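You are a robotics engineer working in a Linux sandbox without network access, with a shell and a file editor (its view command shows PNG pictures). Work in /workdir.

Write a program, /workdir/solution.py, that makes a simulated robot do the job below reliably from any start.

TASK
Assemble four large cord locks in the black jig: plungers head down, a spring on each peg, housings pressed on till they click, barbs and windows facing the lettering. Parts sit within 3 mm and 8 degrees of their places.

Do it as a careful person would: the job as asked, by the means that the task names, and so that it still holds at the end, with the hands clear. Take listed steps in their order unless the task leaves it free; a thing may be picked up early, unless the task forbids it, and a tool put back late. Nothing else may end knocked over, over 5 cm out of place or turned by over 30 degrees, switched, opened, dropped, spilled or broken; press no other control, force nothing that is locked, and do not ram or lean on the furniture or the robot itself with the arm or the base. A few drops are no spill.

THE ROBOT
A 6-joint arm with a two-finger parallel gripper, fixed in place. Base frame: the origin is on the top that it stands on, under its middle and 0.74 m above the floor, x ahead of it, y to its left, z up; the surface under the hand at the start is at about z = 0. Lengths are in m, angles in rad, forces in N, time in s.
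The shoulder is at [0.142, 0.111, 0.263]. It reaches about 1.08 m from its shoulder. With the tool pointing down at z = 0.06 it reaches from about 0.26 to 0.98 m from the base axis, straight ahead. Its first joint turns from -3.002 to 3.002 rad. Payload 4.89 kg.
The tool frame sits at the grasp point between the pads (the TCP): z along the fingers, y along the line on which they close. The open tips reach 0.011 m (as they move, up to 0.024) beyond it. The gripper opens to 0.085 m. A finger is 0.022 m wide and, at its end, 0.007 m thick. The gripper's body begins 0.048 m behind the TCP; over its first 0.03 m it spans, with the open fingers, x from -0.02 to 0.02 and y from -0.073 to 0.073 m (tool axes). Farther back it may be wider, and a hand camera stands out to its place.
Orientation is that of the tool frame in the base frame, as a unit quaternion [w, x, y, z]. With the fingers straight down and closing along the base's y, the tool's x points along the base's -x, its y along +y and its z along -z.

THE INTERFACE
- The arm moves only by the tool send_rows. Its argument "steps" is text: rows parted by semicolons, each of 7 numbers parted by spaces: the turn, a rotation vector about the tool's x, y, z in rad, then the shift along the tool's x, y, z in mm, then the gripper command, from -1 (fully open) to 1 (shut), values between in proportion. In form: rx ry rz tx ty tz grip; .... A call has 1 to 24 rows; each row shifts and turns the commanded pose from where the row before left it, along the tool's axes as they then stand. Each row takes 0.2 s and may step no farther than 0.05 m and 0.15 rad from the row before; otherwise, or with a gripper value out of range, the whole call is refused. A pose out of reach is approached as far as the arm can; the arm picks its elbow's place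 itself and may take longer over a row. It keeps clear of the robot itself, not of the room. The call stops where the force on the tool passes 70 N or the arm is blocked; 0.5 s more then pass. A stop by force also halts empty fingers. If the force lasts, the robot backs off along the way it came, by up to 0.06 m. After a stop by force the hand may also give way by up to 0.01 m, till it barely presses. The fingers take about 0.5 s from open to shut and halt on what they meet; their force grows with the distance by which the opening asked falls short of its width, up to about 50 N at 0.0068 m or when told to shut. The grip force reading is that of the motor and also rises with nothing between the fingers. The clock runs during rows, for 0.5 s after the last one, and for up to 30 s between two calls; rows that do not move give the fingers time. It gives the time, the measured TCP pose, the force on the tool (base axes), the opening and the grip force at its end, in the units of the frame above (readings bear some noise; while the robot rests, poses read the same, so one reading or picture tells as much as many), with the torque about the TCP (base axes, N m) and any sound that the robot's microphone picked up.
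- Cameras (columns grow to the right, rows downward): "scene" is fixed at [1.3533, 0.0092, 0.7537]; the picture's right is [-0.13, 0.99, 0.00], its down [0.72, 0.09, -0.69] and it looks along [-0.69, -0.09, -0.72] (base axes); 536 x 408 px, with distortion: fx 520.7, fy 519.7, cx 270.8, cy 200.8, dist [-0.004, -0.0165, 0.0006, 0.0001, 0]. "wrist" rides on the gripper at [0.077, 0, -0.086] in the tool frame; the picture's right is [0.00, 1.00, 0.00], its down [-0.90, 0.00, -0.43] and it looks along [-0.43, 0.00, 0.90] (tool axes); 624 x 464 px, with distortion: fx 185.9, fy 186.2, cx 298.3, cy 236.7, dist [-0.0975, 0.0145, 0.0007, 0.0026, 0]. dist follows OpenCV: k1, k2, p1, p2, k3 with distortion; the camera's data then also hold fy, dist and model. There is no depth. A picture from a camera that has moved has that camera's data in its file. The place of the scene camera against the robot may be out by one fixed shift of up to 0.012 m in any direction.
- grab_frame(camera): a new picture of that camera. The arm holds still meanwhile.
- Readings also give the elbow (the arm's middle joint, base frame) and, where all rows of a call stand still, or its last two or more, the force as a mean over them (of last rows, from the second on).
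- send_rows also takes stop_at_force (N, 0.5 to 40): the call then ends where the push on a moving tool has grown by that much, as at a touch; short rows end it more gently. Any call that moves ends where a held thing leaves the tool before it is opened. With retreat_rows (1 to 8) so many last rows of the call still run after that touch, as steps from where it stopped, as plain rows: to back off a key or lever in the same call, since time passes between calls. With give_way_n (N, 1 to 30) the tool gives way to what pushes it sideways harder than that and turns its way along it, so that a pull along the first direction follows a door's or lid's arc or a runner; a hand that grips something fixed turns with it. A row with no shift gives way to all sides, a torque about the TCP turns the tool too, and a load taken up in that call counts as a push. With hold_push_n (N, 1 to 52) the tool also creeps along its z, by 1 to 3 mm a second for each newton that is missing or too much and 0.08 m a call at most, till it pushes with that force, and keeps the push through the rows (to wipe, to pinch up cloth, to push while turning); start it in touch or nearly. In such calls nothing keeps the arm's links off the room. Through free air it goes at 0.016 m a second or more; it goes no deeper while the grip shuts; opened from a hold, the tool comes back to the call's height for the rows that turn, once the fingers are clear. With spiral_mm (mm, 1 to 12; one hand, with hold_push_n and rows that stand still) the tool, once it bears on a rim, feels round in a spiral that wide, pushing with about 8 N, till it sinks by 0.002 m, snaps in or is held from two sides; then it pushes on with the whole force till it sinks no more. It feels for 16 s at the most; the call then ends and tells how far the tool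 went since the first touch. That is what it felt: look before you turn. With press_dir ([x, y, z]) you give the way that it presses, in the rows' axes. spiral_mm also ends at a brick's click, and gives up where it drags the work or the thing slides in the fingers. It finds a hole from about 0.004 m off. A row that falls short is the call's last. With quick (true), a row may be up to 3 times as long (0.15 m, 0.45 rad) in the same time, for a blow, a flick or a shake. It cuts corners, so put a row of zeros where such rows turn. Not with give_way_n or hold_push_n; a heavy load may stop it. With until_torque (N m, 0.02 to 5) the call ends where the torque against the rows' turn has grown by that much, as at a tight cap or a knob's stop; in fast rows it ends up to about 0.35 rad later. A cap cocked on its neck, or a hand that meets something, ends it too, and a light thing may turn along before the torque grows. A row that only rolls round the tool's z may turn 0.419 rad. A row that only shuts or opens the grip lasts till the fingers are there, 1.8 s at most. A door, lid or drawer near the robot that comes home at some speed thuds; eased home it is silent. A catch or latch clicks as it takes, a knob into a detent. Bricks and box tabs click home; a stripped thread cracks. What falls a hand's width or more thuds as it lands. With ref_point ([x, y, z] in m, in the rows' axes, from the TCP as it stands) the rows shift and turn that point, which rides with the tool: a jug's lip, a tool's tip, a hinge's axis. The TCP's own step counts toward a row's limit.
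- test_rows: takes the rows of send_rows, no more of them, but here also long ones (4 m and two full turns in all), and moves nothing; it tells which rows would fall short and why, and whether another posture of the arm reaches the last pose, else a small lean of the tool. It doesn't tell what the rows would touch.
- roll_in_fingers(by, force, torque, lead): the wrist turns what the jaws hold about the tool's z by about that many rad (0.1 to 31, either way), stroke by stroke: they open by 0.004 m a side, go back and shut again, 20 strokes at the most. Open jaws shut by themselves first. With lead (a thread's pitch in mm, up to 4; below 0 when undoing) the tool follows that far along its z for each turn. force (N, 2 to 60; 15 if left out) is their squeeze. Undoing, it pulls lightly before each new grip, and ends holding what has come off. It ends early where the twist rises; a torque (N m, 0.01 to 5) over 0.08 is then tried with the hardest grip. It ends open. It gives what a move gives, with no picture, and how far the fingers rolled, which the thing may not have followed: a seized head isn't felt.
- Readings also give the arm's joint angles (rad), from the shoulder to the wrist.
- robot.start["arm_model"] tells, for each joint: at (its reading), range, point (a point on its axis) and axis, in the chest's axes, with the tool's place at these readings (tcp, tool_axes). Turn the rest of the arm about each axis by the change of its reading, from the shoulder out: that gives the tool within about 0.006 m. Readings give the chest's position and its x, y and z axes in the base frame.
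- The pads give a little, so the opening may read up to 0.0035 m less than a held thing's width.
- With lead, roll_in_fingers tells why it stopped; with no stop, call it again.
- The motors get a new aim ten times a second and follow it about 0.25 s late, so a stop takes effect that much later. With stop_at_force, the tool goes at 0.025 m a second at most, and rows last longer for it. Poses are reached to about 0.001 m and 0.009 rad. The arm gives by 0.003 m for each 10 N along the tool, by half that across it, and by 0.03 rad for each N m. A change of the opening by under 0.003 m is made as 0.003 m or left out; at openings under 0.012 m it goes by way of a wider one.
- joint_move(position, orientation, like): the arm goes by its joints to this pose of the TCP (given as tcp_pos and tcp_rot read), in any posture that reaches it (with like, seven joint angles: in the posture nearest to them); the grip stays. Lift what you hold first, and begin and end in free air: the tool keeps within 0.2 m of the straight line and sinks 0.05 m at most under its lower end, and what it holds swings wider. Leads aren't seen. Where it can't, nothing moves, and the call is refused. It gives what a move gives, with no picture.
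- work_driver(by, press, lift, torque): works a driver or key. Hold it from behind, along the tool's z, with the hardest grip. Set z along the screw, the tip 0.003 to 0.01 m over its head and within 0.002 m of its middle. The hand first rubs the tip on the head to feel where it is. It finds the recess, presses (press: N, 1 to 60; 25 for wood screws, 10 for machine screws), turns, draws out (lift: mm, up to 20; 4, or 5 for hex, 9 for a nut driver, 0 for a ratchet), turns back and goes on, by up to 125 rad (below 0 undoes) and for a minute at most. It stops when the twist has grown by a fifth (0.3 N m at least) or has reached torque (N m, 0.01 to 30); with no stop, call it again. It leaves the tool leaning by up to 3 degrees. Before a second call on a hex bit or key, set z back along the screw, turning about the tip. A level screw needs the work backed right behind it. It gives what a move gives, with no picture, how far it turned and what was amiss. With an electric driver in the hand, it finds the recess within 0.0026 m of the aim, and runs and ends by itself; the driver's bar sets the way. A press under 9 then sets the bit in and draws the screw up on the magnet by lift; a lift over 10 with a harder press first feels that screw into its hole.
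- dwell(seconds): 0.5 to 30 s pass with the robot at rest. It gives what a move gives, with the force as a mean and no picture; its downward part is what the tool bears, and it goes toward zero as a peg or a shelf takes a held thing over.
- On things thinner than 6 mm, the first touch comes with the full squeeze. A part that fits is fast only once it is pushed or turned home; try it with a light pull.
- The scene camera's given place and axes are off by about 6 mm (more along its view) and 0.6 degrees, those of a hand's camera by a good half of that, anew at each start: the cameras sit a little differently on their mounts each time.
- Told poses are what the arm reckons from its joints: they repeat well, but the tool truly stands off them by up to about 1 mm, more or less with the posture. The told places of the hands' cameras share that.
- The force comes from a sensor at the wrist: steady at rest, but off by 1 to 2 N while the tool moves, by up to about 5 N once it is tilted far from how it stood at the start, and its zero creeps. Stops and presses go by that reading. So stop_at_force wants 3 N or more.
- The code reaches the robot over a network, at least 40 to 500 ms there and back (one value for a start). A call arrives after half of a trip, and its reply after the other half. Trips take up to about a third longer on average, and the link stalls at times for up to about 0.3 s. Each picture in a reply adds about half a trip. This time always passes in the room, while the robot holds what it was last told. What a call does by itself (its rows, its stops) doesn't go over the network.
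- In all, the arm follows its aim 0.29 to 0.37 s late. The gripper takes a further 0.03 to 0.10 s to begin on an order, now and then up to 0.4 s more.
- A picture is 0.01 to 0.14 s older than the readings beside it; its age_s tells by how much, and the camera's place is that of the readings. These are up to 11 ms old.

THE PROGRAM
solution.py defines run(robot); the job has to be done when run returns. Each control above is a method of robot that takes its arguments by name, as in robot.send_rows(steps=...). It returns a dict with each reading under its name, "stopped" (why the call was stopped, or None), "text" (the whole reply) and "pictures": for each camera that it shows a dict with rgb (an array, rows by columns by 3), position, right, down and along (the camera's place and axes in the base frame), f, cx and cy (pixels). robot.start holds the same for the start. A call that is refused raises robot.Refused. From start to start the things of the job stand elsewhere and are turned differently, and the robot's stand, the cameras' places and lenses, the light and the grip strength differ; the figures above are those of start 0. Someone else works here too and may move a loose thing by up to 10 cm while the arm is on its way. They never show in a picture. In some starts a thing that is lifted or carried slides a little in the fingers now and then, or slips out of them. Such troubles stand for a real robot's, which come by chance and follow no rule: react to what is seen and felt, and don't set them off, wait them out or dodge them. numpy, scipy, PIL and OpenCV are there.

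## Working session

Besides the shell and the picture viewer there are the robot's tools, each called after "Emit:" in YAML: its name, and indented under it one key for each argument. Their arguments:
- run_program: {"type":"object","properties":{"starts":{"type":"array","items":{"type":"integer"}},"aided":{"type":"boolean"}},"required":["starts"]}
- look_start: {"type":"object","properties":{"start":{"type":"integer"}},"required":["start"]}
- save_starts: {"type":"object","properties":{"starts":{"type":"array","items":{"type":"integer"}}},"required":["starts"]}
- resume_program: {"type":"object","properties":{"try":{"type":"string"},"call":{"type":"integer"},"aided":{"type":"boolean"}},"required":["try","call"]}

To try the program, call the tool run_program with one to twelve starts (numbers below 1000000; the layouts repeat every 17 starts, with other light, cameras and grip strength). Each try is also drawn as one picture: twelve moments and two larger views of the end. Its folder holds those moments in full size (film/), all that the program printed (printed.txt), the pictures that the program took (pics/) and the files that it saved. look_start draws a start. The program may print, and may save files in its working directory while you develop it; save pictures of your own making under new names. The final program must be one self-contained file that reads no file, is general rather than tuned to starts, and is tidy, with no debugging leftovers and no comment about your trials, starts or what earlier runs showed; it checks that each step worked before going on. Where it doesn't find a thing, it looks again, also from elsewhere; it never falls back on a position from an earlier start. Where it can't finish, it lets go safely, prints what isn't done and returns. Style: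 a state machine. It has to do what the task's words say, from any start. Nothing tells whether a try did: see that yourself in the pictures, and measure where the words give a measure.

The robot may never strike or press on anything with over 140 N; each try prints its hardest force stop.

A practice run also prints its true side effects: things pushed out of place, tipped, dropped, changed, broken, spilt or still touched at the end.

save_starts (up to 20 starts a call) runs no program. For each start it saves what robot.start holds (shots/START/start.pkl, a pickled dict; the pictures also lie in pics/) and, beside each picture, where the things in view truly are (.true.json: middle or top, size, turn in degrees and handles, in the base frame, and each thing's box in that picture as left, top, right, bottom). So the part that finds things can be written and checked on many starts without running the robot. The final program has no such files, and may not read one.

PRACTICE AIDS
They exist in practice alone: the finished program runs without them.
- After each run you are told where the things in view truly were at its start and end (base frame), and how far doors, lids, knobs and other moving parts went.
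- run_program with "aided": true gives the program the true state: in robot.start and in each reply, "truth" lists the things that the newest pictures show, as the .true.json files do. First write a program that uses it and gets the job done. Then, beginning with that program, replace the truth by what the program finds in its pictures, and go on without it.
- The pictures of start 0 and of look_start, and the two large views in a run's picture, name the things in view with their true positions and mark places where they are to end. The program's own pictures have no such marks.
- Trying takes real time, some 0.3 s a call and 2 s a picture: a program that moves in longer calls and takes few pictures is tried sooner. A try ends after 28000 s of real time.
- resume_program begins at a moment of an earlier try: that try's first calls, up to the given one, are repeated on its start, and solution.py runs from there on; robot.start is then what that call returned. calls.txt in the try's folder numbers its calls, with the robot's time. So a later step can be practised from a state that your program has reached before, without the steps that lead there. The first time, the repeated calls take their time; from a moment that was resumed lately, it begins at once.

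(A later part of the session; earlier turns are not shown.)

Emit:
run_program:
  starts: [109,110,111,112,113,114,115,116,117,118,119,120]

```text
start 109: the program ran to its end; ended at 1835 s after 807 calls; force stops 0; side effects: none; picture: runs/042_start109/film.png
truly, at the start (base frame, m): large lock plunger middle [0.669, -0.109, 0.012], turned -33.0 degrees; large lock plunger middle [1.018, -0.088, 0.012], turned -72.0 degrees; large lock plunger middle [0.477, -0.197, 0.012], turned -163.0 degrees; large lock plunger middle [0.522, -0.097, 0.012], turned 118.0 degrees; large lock housing middle [0.703, 0.037, 0.007], turned -60.0 degrees; large lock housing middle [0.466, -0.01, 0.007], turned -123.0 degrees; large lock housing middle [0.851, -0.028, 0.007], turned -33.0 degrees; large lock housing middle [0.856, -0.179, 0.007], turned -33.0 degrees; leaflet middle [0.702, -0.389, 0.133], turned -174.0 degrees; housing rack middle [0.703, -0.235, 0.011], turned 180.0 degrees; yellow cord tip middle [0.435, -0.164, 0.006], turned 180.0 degrees; yellow cord tip middle [0.394, -0.164, 0.006], turned -180.0 degrees; spring rack middle [0.6, -0.04, 0.011], turned 176.0 degrees; red cord tip middle [0.349, -0.164, 0.006], turned 180.0 degrees; yellow drawcord middle [0.415, -0.078, 0.003]; red cord tip middle [0.308, -0.164, 0.006], turned -180.0 degrees
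truly, at the end (base frame, m): large lock plunger middle [0.781, -0.145, 0.028], turned 180.0 degrees; large lock housing middle [0.677, -0.145, 0.037], turned 180.0 degrees; large lock housing middle [0.625, -0.145, 0.037], turned -180.0 degrees; large lock housing middle [0.729, -0.145, 0.037], turned -180.0 degrees; large lock housing middle [0.781, -0.145, 0.037], turned -180.0 degrees; spring rack middle [0.603, -0.041, 0.011], turned 176.0 degrees; plunger rack middle [0.84, -0.061, 0.007], turned 167.0 degrees; housing rack middle [0.703, -0.235, 0.011], turned 180.0 degrees; yellow drawcord middle [0.415, -0.078, 0.003]; leaflet middle [0.702, -0.389, 0.133], turned -174.0 degrees; yellow cord tip middle [0.394, -0.164, 0.006], turned -180.0 degrees; red cord tip middle [0.349, -0.164, 0.006], turned 180.0 degrees; red drawcord middle [0.328, -0.078, 0.003]; red cord tip middle [0.308, -0.164, 0.006], turned -180.0 degrees
fit: the part has slipped from the fingers
fit: the part has slipped from the fingers
clicked 4 setbacks 2 cpu 114
calls 807 pics 171 t 1834

start 110: the program ran to its end; ended at 1373 s after 716 calls; force stops 0; side effects: none; picture: runs/042_start110/film.png
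truly, at the start (base frame, m): large lock plunger middle [0.715, 0.05, 0.012], turned 157.0 degrees; large lock plunger middle [0.976, -0.055, 0.012], turned 114.0 degrees; large lock plunger middle [0.502, -0.28, 0.012], turned 10.0 degrees; large lock plunger middle [0.715, -0.099, 0.012], turned 119.0 degrees; large lock housing middle [0.928, 0.005, 0.007], turned -84.0 degrees; large lock housing middle [0.639, -0.103, 0.007], turned 91.0 degrees; large lock housing middle [0.564, -0.252, 0.007], turned 171.0 degrees; large lock housing middle [0.851, 0.019, 0.007], turned 164.0 degrees; yellow cord tip middle [0.435, -0.164, 0.006], turned 180.0 degrees; housing rack middle [0.703, -0.235, 0.011], turned 180.0 degrees; leaflet middle [0.801, -0.396, 0.133], turned -177.0 degrees; yellow cord tip middle [0.394, -0.164, 0.006], turned -180.0 degrees; red cord tip middle [0.349, -0.164, 0.006], turned 180.0 degrees; yellow drawcord middle [0.415, -0.078, 0.003]; red cord tip middle [0.308, -0.164, 0.006], turned -180.0 degrees; spring rack middle [0.572, -0.017, 0.011], turned 178.0 degrees
truly, at the end (base frame, m): large lock housing middle [0.624, -0.145, 0.037], turned 180.0 degrees; large lock housing middle [0.729, -0.145, 0.037], turned -180.0 degrees; large lock housing middle [0.78, -0.145, 0.037], turned 180.0 degrees; large lock housing middle [0.677, -0.145, 0.037], turned 180.0 degrees; plunger rack middle [0.808, -0.05, 0.007], turned 180.0 degrees; spring rack middle [0.574, -0.017, 0.011], turned 178.0 degrees; housing rack middle [0.703, -0.235, 0.011], turned 180.0 degrees; yellow drawcord middle [0.415, -0.078, 0.003]; leaflet middle [0.801, -0.396, 0.133], turned -177.0 degrees
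clicked 4 setbacks 0 cpu 85
calls 716 pics 147 t 1373

start 111: the program ran to its end; ended at 1422 s after 647 calls; force stops 0; side effects: none; picture: runs/042_start111/film.png
truly, at the start (base frame, m): large lock plunger middle [0.566, -0.177, 0.012], turned -170.0 degrees; large lock spring middle [0.467, -0.2, 0.023], turned -149.0 degrees; large lock plunger middle [0.433, -0.085, 0.012], turned -133.0 degrees; large lock plunger middle [0.383, -0.326, 0.012], turned -168.0 degrees; large lock plunger middle [0.701, -0.359, 0.012], turned 70.0 degrees; large lock housing middle [0.782, -0.269, 0.007], turned -150.0 degrees; large lock housing middle [0.523, -0.366, 0.013], turned -26.0 degrees; large lock housing middle [0.712, -0.273, 0.007], turned -58.0 degrees; large lock housing middle [0.71, -0.132, 0.007], turned -19.0 degrees; yellow cord tip middle [0.285, -0.314, 0.006], turned 180.0 degrees; yellow cord tip middle [0.244, -0.314, 0.006], turned -180.0 degrees; yellow drawcord middle [0.265, -0.228, 0.003]; red cord tip middle [0.199, -0.314, 0.006], turned 180.0 degrees; spring rack middle [0.418, -0.23, 0.011], turned -149.0 degrees; red cord tip middle [0.158, -0.314, 0.006], turned -180.0 degrees; red drawcord middle [0.178, -0.228, 0.003]
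truly, at the end (base frame, m): large lock housing middle [0.63, -0.295, 0.037], turned -180.0 degrees; large lock housing middle [0.527, -0.295, 0.037], turned -180.0 degrees; large lock housing middle [0.579, -0.295, 0.037], turned -180.0 degrees; large lock housing middle [0.475, -0.295, 0.037], turned 180.0 degrees; plunger rack middle [0.657, -0.192, 0.007], turned -177.0 degrees; spring rack middle [0.418, -0.23, 0.011], turned -149.0 degrees; housing rack middle [0.528, -0.392, 0.011], turned -172.0 degrees; yellow cord tip middle [0.285, -0.314, 0.006], turned 180.0 degrees; yellow drawcord middle [0.265, -0.228, 0.003]; leaflet middle [0.606, -0.555, 0.133], turned -179.0 degrees; yellow cord tip middle [0.244, -0.314, 0.006], turned -180.0 degrees; red cord tip middle [0.199, -0.314, 0.006], turned 180.0 degrees; red drawcord middle [0.178, -0.228, 0.003]; red cord tip middle [0.158, -0.314, 0.006], turned -180.0 degrees
clicked 4 setbacks 0 cpu 95
calls 647 pics 137 t 1421

start 112: the program ran to its end; ended at 2284 s after 1065 calls; force stops 1, the hardest at 70 N; side effects: none; picture: runs/042_start112/film.png
truly, at the start (base frame, m): large lock plunger middle [0.802, -0.075, 0.012], turned 63.0 degrees; large lock plunger middle [0.675, -0.092, 0.012], turned -152.0 degrees; large lock plunger middle [0.507, -0.084, 0.012], turned -108.0 degrees; large lock plunger middle [0.92, -0.303, 0.012], turned -109.0 degrees; large lock spring middle [0.52, -0.154, 0.023], turned 177.0 degrees; large lock housing middle [0.954, -0.131, 0.007], turned 139.0 degrees; large lock housing middle [0.847, -0.07, 0.007], turned 174.0 degrees; large lock housing middle [0.855, -0.197, 0.007], turned 99.0 degrees; large lock housing middle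 [0.859, -0.31, 0.007], turned 139.0 degrees; spring rack middle [0.577, -0.157, 0.011], turned 177.0 degrees; plunger rack middle [0.808, -0.15, 0.007], turned 180.0 degrees; yellow drawcord middle [0.415, -0.178, 0.003]
truly, at the end (base frame, m): large lock housing middle [0.625, -0.245, 0.037], turned 180.0 degrees; large lock housing middle [0.677, -0.245, 0.037], turned -180.0 degrees; large lock housing middle [0.729, -0.245, 0.037], turned 180.0 degrees; large lock housing middle [0.78, -0.245, 0.037], turned -180.0 degrees; plunger rack middle [0.808, -0.15, 0.007], turned 180.0 degrees; spring rack middle [0.579, -0.158, 0.011], turned 177.0 degrees; housing rack middle [0.703, -0.335, 0.011], turned 180.0 degrees; yellow drawcord middle [0.415, -0.178, 0.003]; leaflet middle [0.714, -0.506, 0.133], turned -179.0 degrees; yellow cord tip middle [0.394, -0.264, 0.006], turned -180.0 degrees; red cord tip middle [0.349, -0.264, 0.006], turned 180.0 degrees; red drawcord middle [0.328, -0.178, 0.003]; red cord tip middle [0.308, -0.264, 0.006], turned -180.0 degrees
fit: the plunger does not go in
take_off: the plunger does not sit as it should
fit: the part has slipped from the fingers
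move: the spring is not in the fingers as it should be
fit: the part has slipped from the fingers
fit: the part has slipped from the fingers
move: the spring is not in the fingers as it should be
fit: the spring is not in the fingers as it should be
clicked 4 setbacks 8 cpu 199
calls 1065 pics 243 t 2284

start 113: the program ran to its end; ended at 1887 s after 941 calls; force stops 0; side effects: none; picture: runs/042_start113/film.png
truly, at the start (base frame, m): large lock plunger middle [0.488, 0.436, 0.012], turned 60.0 degrees; large lock spring middle [0.458, 0.547, 0.023], turned -129.0 degrees; large lock plunger middle [0.574, 0.515, 0.012], turned -136.0 degrees; large lock spring middle [0.435, 0.517, 0.023], turned -129.0 degrees; large lock plunger middle [0.485, 0.26, 0.012], turned -171.0 degrees; large lock plunger middle [0.443, 0.7, 0.012], turned -160.0 degrees; large lock housing middle [0.554, 0.667, 0.007], turned -114.0 degrees; large lock housing middle [0.652, 0.352, 0.012], turned 46.0 degrees; large lock housing middle [0.467, 0.322, 0.007], turned -40.0 degrees; large lock housing middle [0.483, 0.605, 0.007], turned 148.0 degrees; yellow cord tip middle [0.389, 0.227, 0.006], turned -135.0 degrees; yellow drawcord middle [0.313, 0.274, 0.003]; yellow cord tip middle [0.359, 0.198, 0.006], turned -135.0 degrees; spring rack middle [0.423, 0.502, 0.011], turned -129.0 degrees; red cord tip middle [0.328, 0.167, 0.006], turned -135.0 degrees; red drawcord middle [0.251, 0.212, 0.003]
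truly, at the end (base frame, m): large lock plunger middle [0.582, 0.448, 0.028], turned -135.0 degrees; large lock plunger middle [0.619, 0.485, 0.028], turned -135.0 degrees; large lock spring middle [0.512, 0.389, 0.024], turned -46.0 degrees; large lock housing middle [0.546, 0.411, 0.037], turned -135.0 degrees; large lock housing middle [0.582, 0.448, 0.037], turned -135.0 degrees; large lock housing middle [0.619, 0.485, 0.037], turned -135.0 degrees; large lock housing middle [0.509, 0.375, 0.037], turned -135.0 degrees; spring rack middle [0.423, 0.503, 0.011], turned -129.0 degrees; plunger rack middle [0.571, 0.571, 0.007], turned -135.0 degrees; housing rack middle [0.627, 0.366, 0.011], turned -135.0 degrees; yellow cord tip middle [0.389, 0.227, 0.006], turned -135.0 degrees; yellow drawcord middle [0.313, 0.274, 0.003]; yellow cord tip middle [0.359, 0.198, 0.006], turned -135.0 degrees; leaflet middle [0.803, 0.286, 0.133], turned -134.0 degrees; red cord tip middle [0.328, 0.167, 0.006], turned -135.0 degrees; red drawcord middle [0.251, 0.212, 0.003]
fit: the part has slipped from the fingers
take_off: the spring does not sit as it should
move: something is in the way of the fingers
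move: something is in the way of the fingers
clicked 4 setbacks 4 cpu 210
calls 941 pics 240 t 1887

start 114: the program ran to its end; ended at 1501 s after 653 calls; force stops 0; side effects: none; picture: runs/042_start114/film.png
truly, at the start (base frame, m): large lock plunger middle [0.853, -0.171, 0.012], turned 37.0 degrees; large lock spring middle [0.621, -0.093, 0.023], turned 173.0 degrees; large lock plunger middle [0.681, 0.041, 0.012], turned -16.0 degrees; large lock plunger middle [0.488, -0.166, 0.012], turned -76.0 degrees; large lock plunger middle [0.499, -0.227, 0.012], turned -49.0 degrees; large lock housing middle [0.882, -0.064, 0.007], turned -156.0 degrees; large lock housing middle [0.743, 0.013, 0.007], turned -152.0 degrees; large lock housing middle [0.796, -0.197, 0.007], turned 126.0 degrees; large lock housing middle [0.769, -0.099, 0.007], turned -157.0 degrees; leaflet middle [0.617, -0.407, 0.133], turned 180.0 degrees; yellow cord tip middle [0.385, -0.164, 0.006], turned 180.0 degrees; yellow cord tip middle [0.344, -0.164, 0.006], turned -180.0 degrees; red cord tip middle [0.299, -0.164, 0.006], turned 180.0 degrees; red cord tip middle [0.258, -0.164, 0.006], turned -180.0 degrees; housing rack middle [0.653, -0.235, 0.011], turned 180.0 degrees; white cord tip middle [0.213, -0.164, 0.006], turned 180.0 degrees
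truly, at the end (base frame, m): large lock plunger middle [0.679, -0.145, 0.028], turned -180.0 degrees; large lock housing middle [0.626, -0.145, 0.037], turned 180.0 degrees; large lock housing middle [0.575, -0.145, 0.037], turned 180.0 degrees; large lock housing middle [0.73, -0.145, 0.037], turned -180.0 degrees; large lock housing middle [0.679, -0.145, 0.037], turned -180.0 degrees; spring rack middle [0.564, -0.086, 0.011], turned 173.0 degrees; plunger rack middle [0.758, -0.05, 0.007], turned 180.0 degrees; housing rack middle [0.653, -0.235, 0.011], turned 180.0 degrees; yellow cord tip middle [0.385, -0.164, 0.006], turned 180.0 degrees; yellow drawcord middle [0.365, -0.078, 0.003]; leaflet middle [0.617, -0.407, 0.133], turned 180.0 degrees; yellow cord tip middle [0.344, -0.164, 0.006], turned -180.0 degrees; red drawcord middle [0.278, -0.078, 0.003]
clicked 4 setbacks 0 cpu 86
calls 653 pics 133 t 1500

start 115: the program ran to its end; ended at 1474 s after 704 calls; force stops 0; side effects: none; picture: runs/042_start115/film.png
truly, at the start (base frame, m): large lock plunger middle [0.788, -0.297, 0.012], turned 3.0 degrees; large lock plunger middle [0.721, -0.34, 0.012], turned -54.0 degrees; large lock plunger middle [0.673, -0.329, 0.012], turned -153.0 degrees; large lock plunger middle [0.578, -0.196, 0.012], turned -122.0 degrees; large lock housing middle [0.445, -0.348, 0.007], turned 51.0 degrees; large lock housing middle [0.754, -0.247, 0.007], turned 9.0 degrees; large lock housing middle [0.433, -0.408, 0.007], turned -171.0 degrees; large lock housing middle [0.356, -0.163, 0.007], turned -26.0 degrees; red cord tip middle [0.249, -0.314, 0.006], turned 180.0 degrees; yellow cord tip middle [0.294, -0.314, 0.006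], turned -180.0 degrees; red cord tip middle [0.208, -0.314, 0.006], turned -180.0 degrees; yellow cord tip middle [0.335, -0.314, 0.006], turned 180.0 degrees; white cord tip middle [0.163, -0.314, 0.006], turned 180.0 degrees; white cord tip middle [0.122, -0.314, 0.006], turned -180.0 degrees; blue cord tip middle [0.076, -0.314, 0.006], turned 180.0 degrees; red drawcord middle [0.228, -0.228, 0.003]
truly, at the end (base frame, m): large lock housing middle [0.629, -0.295, 0.037], turned -180.0 degrees; large lock housing middle [0.525, -0.295, 0.037], turned -180.0 degrees; large lock housing middle [0.68, -0.295, 0.037], turned -180.0 degrees; large lock housing middle [0.577, -0.295, 0.037], turned -180.0 degrees; plunger rack middle [0.708, -0.2, 0.007], turned 180.0 degrees; spring rack middle [0.495, -0.251, 0.011], turned 177.0 degrees; housing rack middle [0.603, -0.385, 0.011], turned 180.0 degrees; yellow drawcord middle [0.315, -0.228, 0.003]; leaflet middle [0.728, -0.551, 0.133], turned -177.0 degrees; red drawcord middle [0.228, -0.228, 0.003]; red cord tip middle [0.208, -0.314, 0.006], turned -180.0 degrees
inspect: the housing is not where it was seen
clicked 4 setbacks 1 cpu 127
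calls 704 pics 162 t 1473

start 116: the program ran to its end; ended at 1951 s after 891 calls; force stops 0; side effects: none; picture: runs/042_start116/film.png
truly, at the start (base frame, m): large lock plunger middle [0.897, -0.035, 0.012], turned -136.0 degrees; large lock spring middle [0.681, -0.084, 0.023], turned 174.0 degrees; large lock plunger middle [0.611, -0.387, 0.012], turned 83.0 degrees; large lock spring middle [0.643, -0.08, 0.023], turned 174.0 degrees; large lock plunger middle [0.903, -0.127, 0.012], turned 74.0 degrees; large lock plunger middle [0.489, -0.225, 0.012], turned -166.0 degrees; large lock housing middle [0.581, -0.159, 0.013], turned -83.0 degrees; large lock housing middle [0.468, -0.137, 0.007], turned 65.0 degrees; large lock housing middle [0.772, -0.39, 0.007], turned 154.0 degrees; large lock housing middle [0.574, -0.285, 0.007], turned -148.0 degrees; yellow cord tip middle [0.435, -0.264, 0.006], turned 180.0 degrees; yellow cord tip middle [0.394, -0.264, 0.006], turned -180.0 degrees; red cord tip middle [0.349, -0.264, 0.006], turned 180.0 degrees; yellow drawcord middle [0.415, -0.178, 0.003]; red cord tip middle [0.308, -0.264, 0.006], turned -180.0 degrees; red drawcord middle [0.328, -0.178, 0.003]
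truly, at the end (base frame, m): large lock housing middle [0.677, -0.245, 0.037], turned 180.0 degrees; large lock housing middle [0.625, -0.245, 0.037], turned -180.0 degrees; large lock housing middle [0.729, -0.245, 0.037], turned -180.0 degrees; large lock housing middle [0.781, -0.245, 0.037], turned 180.0 degrees; plunger rack middle [0.684, -0.148, 0.007], turned -179.0 degrees; spring rack middle [0.624, -0.078, 0.011], turned 174.0 degrees; housing rack middle [0.677, -0.31, 0.011], turned -176.0 degrees; yellow drawcord middle [0.415, -0.178, 0.003]; leaflet middle [0.713, -0.519, 0.133], turned 180.0 degrees; red cord tip middle [0.349, -0.264, 0.006], turned 180.0 degrees; red drawcord middle [0.328, -0.178, 0.003]; red cord tip middle [0.308, -0.264, 0.006], turned -180.0 degrees
fit: the part has slipped from the fingers
fit: the part has slipped from the fingers
take_off: the plunger does not sit as it should
clicked 4 setbacks 3 cpu 159
calls 891 pics 202 t 1950

start 117: the program ran to its end; ended at 1734 s after 762 calls; force stops 0; side effects: none; picture: runs/042_start117/film.png
truly, at the start (base frame, m): large lock plunger middle [0.896, -0.309, 0.012], turned -38.0 degrees; large lock plunger middle [0.701, -0.277, 0.012], turned 160.0 degrees; large lock plunger middle [0.934, -0.138, 0.012], turned 18.0 degrees; large lock plunger middle [0.808, -0.299, 0.012], turned 20.0 degrees; large lock housing middle [0.499, -0.266, 0.007], turned 26.0 degrees; large lock housing middle [0.85, -0.208, 0.007], turned -29.0 degrees; large lock housing middle [0.561, -0.097, 0.007], turned -168.0 degrees; large lock housing middle [0.617, -0.06, 0.013], turned -99.0 degrees; plunger rack middle [0.719, -0.086, 0.007], turned 176.0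 degrees; spring rack middle [0.502, -0.182, 0.011], turned 175.0 degrees; yellow drawcord middle [0.365, -0.178, 0.003]
truly, at the end (base frame, m): large lock housing middle [0.731, -0.245, 0.037], turned -180.0 degrees; large lock housing middle [0.679, -0.245, 0.037], turned 180.0 degrees; large lock housing middle [0.627, -0.245, 0.037], turned 180.0 degrees; large lock housing middle [0.575, -0.245, 0.037], turned 180.0 degrees; plunger rack middle [0.719, -0.086, 0.007], turned 176.0 degrees; spring rack middle [0.502, -0.182, 0.011], turned 176.0 degrees; housing rack middle [0.653, -0.335, 0.011], turned 180.0 degrees; leaflet middle [0.675, -0.479, 0.133], turned 175.0 degrees; yellow drawcord middle [0.365, -0.178, 0.003]; yellow cord tip middle [0.344, -0.264, 0.006], turned -180.0 degrees; red cord tip middle [0.299, -0.264, 0.006], turned 180.0 degrees; red drawcord middle [0.278, -0.178, 0.003]
fit: the part has slipped from the fingers
clicked 4 setbacks 1 cpu 180
calls 762 pics 160 t 1733

start 118: the program ran to its end; ended at 1676 s after 836 calls; force stops 0; side effects: none; picture: runs/042_start118/film.png
truly, at the start (base frame, m): large lock plunger middle [0.829, -0.278, 0.012], turned -13.0 degrees; large lock spring middle [0.643, -0.249, 0.023], turned -177.0 degrees; large lock plunger middle [0.516, -0.059, 0.012], turned -146.0 degrees; large lock spring middle [0.605, -0.251, 0.023], turned -177.0 degrees; large lock plunger middle [0.519, -0.201, 0.012], turned 19.0 degrees; large lock spring middle [0.567, -0.253, 0.023], turned -177.0 degrees; large lock plunger middle [0.625, -0.119, 0.012], turned 61.0 degrees; large lock spring middle [0.529, -0.255, 0.023], turned -177.0 degrees; large lock housing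 middle [0.447, -0.337, 0.007], turned -26.0 degrees; large lock housing middle [0.789, -0.148, 0.007], turned -5.0 degrees; large lock housing middle [0.559, -0.336, 0.007], turned -178.0 degrees; large lock housing middle [0.555, -0.137, 0.007], turned 179.0 degrees; yellow cord tip middle [0.385, -0.314, 0.006], turned 180.0 degrees; yellow cord tip middle [0.344, -0.314, 0.006], turned -180.0 degrees; red cord tip middle [0.299, -0.314, 0.006], turned 180.0 degrees; yellow drawcord middle [0.365, -0.228, 0.003]
truly, at the end (base frame, m): large lock plunger middle [0.731, -0.295, 0.028], turned 180.0 degrees; large lock plunger middle [0.627, -0.295, 0.028], turned -180.0 degrees; large lock plunger middle [0.678, -0.295, 0.028], turned -180.0 degrees; large lock plunger middle [0.575, -0.295, 0.028], turned 180.0 degrees; large lock housing middle [0.731, -0.295, 0.037], turned -180.0 degrees; large lock housing middle [0.627, -0.295, 0.037], turned -180.0 degrees; large lock housing middle [0.678, -0.295, 0.037], turned -180.0 degrees; large lock housing middle [0.575, -0.295, 0.037], turned -180.0 degrees; plunger rack middle [0.703, -0.178, 0.007], turned 179.0 degrees; spring rack middle [0.586, -0.252, 0.011], turned -177.0 degrees; housing rack middle [0.653, -0.385, 0.011], turned 180.0 degrees; yellow drawcord middle [0.365, -0.228, 0.003]; leaflet middle [0.759, -0.537, 0.133], turned 174.0 degrees
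fit: the housing does not go in
take_off: the housing does not sit as it should
clicked 4 setbacks 2 cpu 114
calls 836 pics 178 t 1676

start 119: the program ran to its end; ended at 1225 s after 620 calls; force stops 0; side effects: none; picture: runs/042_start119/film.png
truly, at the start (base frame, m): large lock plunger middle [0.851, -0.18, 0.012], turned -144.0 degrees; large lock plunger middle [0.866, 0.027, 0.012], turned -42.0 degrees; large lock plunger middle [0.741, -0.105, 0.012], turned 2.0 degrees; large lock plunger middle [0.943, -0.121, 0.012], turned -125.0 degrees; large lock housing middle [0.769, 0.043, 0.007], turned 9.0 degrees; large lock housing middle [0.694, 0.0, 0.007], turned -161.0 degrees; large lock housing middle [0.924, -0.182, 0.007], turned -148.0 degrees; large lock housing middle [0.51, -0.013, 0.007], turned 140.0 degrees; spring rack middle [0.609, -0.077, 0.011], turned -178.0 degrees
truly, at the end (base frame, m): large lock housing middle [0.777, -0.145, 0.037], turned 180.0 degrees; large lock housing middle [0.726, -0.145, 0.037], turned -180.0 degrees; large lock housing middle [0.83, -0.145, 0.037], turned -180.0 degrees; large lock housing middle [0.673, -0.145, 0.037], turned 180.0 degrees; plunger rack middle [0.856, -0.05, 0.007], turned -180.0 degrees; spring rack middle [0.609, -0.077, 0.011], turned -178.0 degrees; housing rack middle [0.751, -0.235, 0.011], turned -180.0 degrees; yellow drawcord middle [0.464, -0.077, 0.003]; leaflet middle [0.839, -0.397, 0.133], turned 174.0 degrees; red drawcord middle [0.377, -0.077, 0.003]; red cord tip middle [0.356, -0.164, 0.006], turned -180.0 degrees
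clicked 4 setbacks 0 cpu 81
calls 620 pics 135 t 1224

start 120: the program ran to its end; ended at 1535 s after 645 calls; force stops 0; side effects: none; picture: runs/042_start120/film.png
truly, at the start (base frame, m): large lock plunger middle [0.686, -0.331, 0.012], turned -51.0 degrees; large lock plunger middle [0.603, -0.244, 0.012], turned 68.0 degrees; large lock plunger middle [0.912, -0.241, 0.012], turned 144.0 degrees; large lock plunger middle [0.778, -0.158, 0.012], turned -126.0 degrees; large lock housing middle [0.578, -0.303, 0.007], turned 81.0 degrees; large lock housing middle [0.885, -0.159, 0.007], turned 87.0 degrees; large lock housing middle [0.505, -0.118, 0.009], turned -47.0 degrees; large lock housing middle [0.582, -0.182, 0.007], turned 93.0 degrees; yellow drawcord middle [0.464, -0.127, 0.003]; red drawcord middle [0.377, -0.127, 0.003]; yellow cord tip middle [0.484, -0.214, 0.006], turned -180.0 degrees; yellow cord tip middle [0.442, -0.214, 0.006], turned -180.0 degrees; red cord tip middle [0.398, -0.214, 0.006], turned -180.0 degrees; spring rack middle [0.719, -0.013, 0.011], turned 166.0 degrees; white drawcord middle [0.292, -0.128, 0.003]; red cord tip middle [0.356, -0.214, 0.006], turned -180.0 degrees
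truly, at the end (base frame, m): large lock housing middle [0.83, -0.195, 0.037], turned 180.0 degrees; large lock housing middle [0.726, -0.195, 0.037], turned -180.0 degrees; large lock housing middle [0.673, -0.195, 0.037], turned 180.0 degrees; large lock housing middle [0.777, -0.195, 0.037], turned -180.0 degrees; spring rack middle [0.718, -0.013, 0.011], turned 166.0 degrees; plunger rack middle [0.856, -0.1, 0.007], turned -180.0 degrees; housing rack middle [0.751, -0.285, 0.011], turned -180.0 degrees; yellow drawcord middle [0.464, -0.127, 0.003]; leaflet middle [0.773, -0.461, 0.133], turned 180.0 degrees; yellow cord tip middle [0.442, -0.214, 0.006], turned -180.0 degrees; red cord tip middle [0.398, -0.214, 0.006], turned -180.0 degrees; red drawcord middle [0.377, -0.127, 0.003]; red cord tip middle [0.356, -0.214, 0.006], turned -180.0 degrees
clicked 4 setbacks 0 cpu 91
calls 645 pics 140 t 1534
```

```bash
cd /workdir && ls && ls runs | tail -20 && wc -l src/*.py
```

```text
dev
mk.sh
pics
runs
shots
solution.py
src
start0
039_start103
039_start104
039_start105
039_start106
039_start107
039_start108
040_start106
041_start108
042_start109
042_start110
042_start111
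042_start112
042_start113
042_start114
042_start115
042_start116
042_start117
042_start118
042_start119
042_start120
   123 src/a_geometry.py
   212 src/b_arm.py
   215 src/c_view.py
   365 src/d_shapes.py
   119 src/e_fit.py
   253 src/f_scene.py
   112 src/f_springs.py
   318 src/g_plan.py
   251 src/h_look.py
   184 src/i_hands.py
   268 src/j_job.py
  2420 total
```

```bash
cd /workdir && cat runs/042_start113/printed.txt | head -60; wc -l runs/042_start113/log.txt; grep -n '!!\|state\|==' runs/042_start113/log.txt | head -150 | cut -c1-170
```

```text
fit: the part has slipped from the fingers
take_off: the spring does not sit as it should
move: something is in the way of the fingers
move: something is in the way of the fingers
clicked 4 setbacks 4 cpu 210
calls 941 pics 240 t 1887
173 runs/042_start113/log.txt
1:   0    0 == find_jig None None
2:  10   12 == calibrate None None
5:  48  112 == fit 0 plunger
10:  75  160 == fit 1 plunger
15: 101  206 == fit 2 plunger
21: 138  278 == fit 3 plunger
26: 169  330 == fit 0 spring
31: 199  384 == fit 1 spring
34: 206  400 !! fit: the part has slipped from the fingers
35: 206  400 == recover 1 spring
36: 211  406 == survey 1 spring
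39: 236  458 == fit 1 spring
45: 266  510 == fit 2 spring
51: 298  575 == survey 3 None
54: 338  665 == move 3 spring
59: 360  719 == fit 3 spring
65: 389  778 == take_off 3 spring
66: 389  778 !! take_off: the spring does not sit as it should
67: 389  778 == recover 3 spring
68: 391  781 == survey 3 spring
70: 432  850 == clear 3 spring
72: 438  882 == move 3 spring
75: 442  894 !! move: something is in the way of the fingers
76: 442  894 == recover 3 spring
77: 444  896 == survey 3 spring
79: 485  968 == clear 3 spring
81: 491 1000 == move 3 spring
84: 495 1015 !! move: something is in the way of the fingers
85: 495 1015 == recover 3 spring
86: 497 1017 == survey 3 spring
88: 538 1087 == clear 3 spring
92: 559 1153 == fit 3 spring
99: 590 1221 == move 0 housing
105: 615 1275 == fit 0 housing
109: 641 1328 == press 0 housing
114: 663 1367 == move 1 housing
119: 688 1425 == move 1 housing
125: 714 1480 == fit 1 housing
130: 741 1530 == press 1 housing
135: 763 1568 == move 2 housing
141: 788 1622 == fit 2 housing
146: 815 1674 == press 2 housing
151: 841 1718 == move 3 housing
157: 870 1777 == fit 3 housing
162: 897 1825 == press 3 housing
166: 913 1853 == review 3 housing
171: 937 1882 == finish 3 housing
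172: 941 1887 !! clicked 4 setbacks 4 cpu 210
173: 941 1887 !! calls 941 pics 240 t 1887
```

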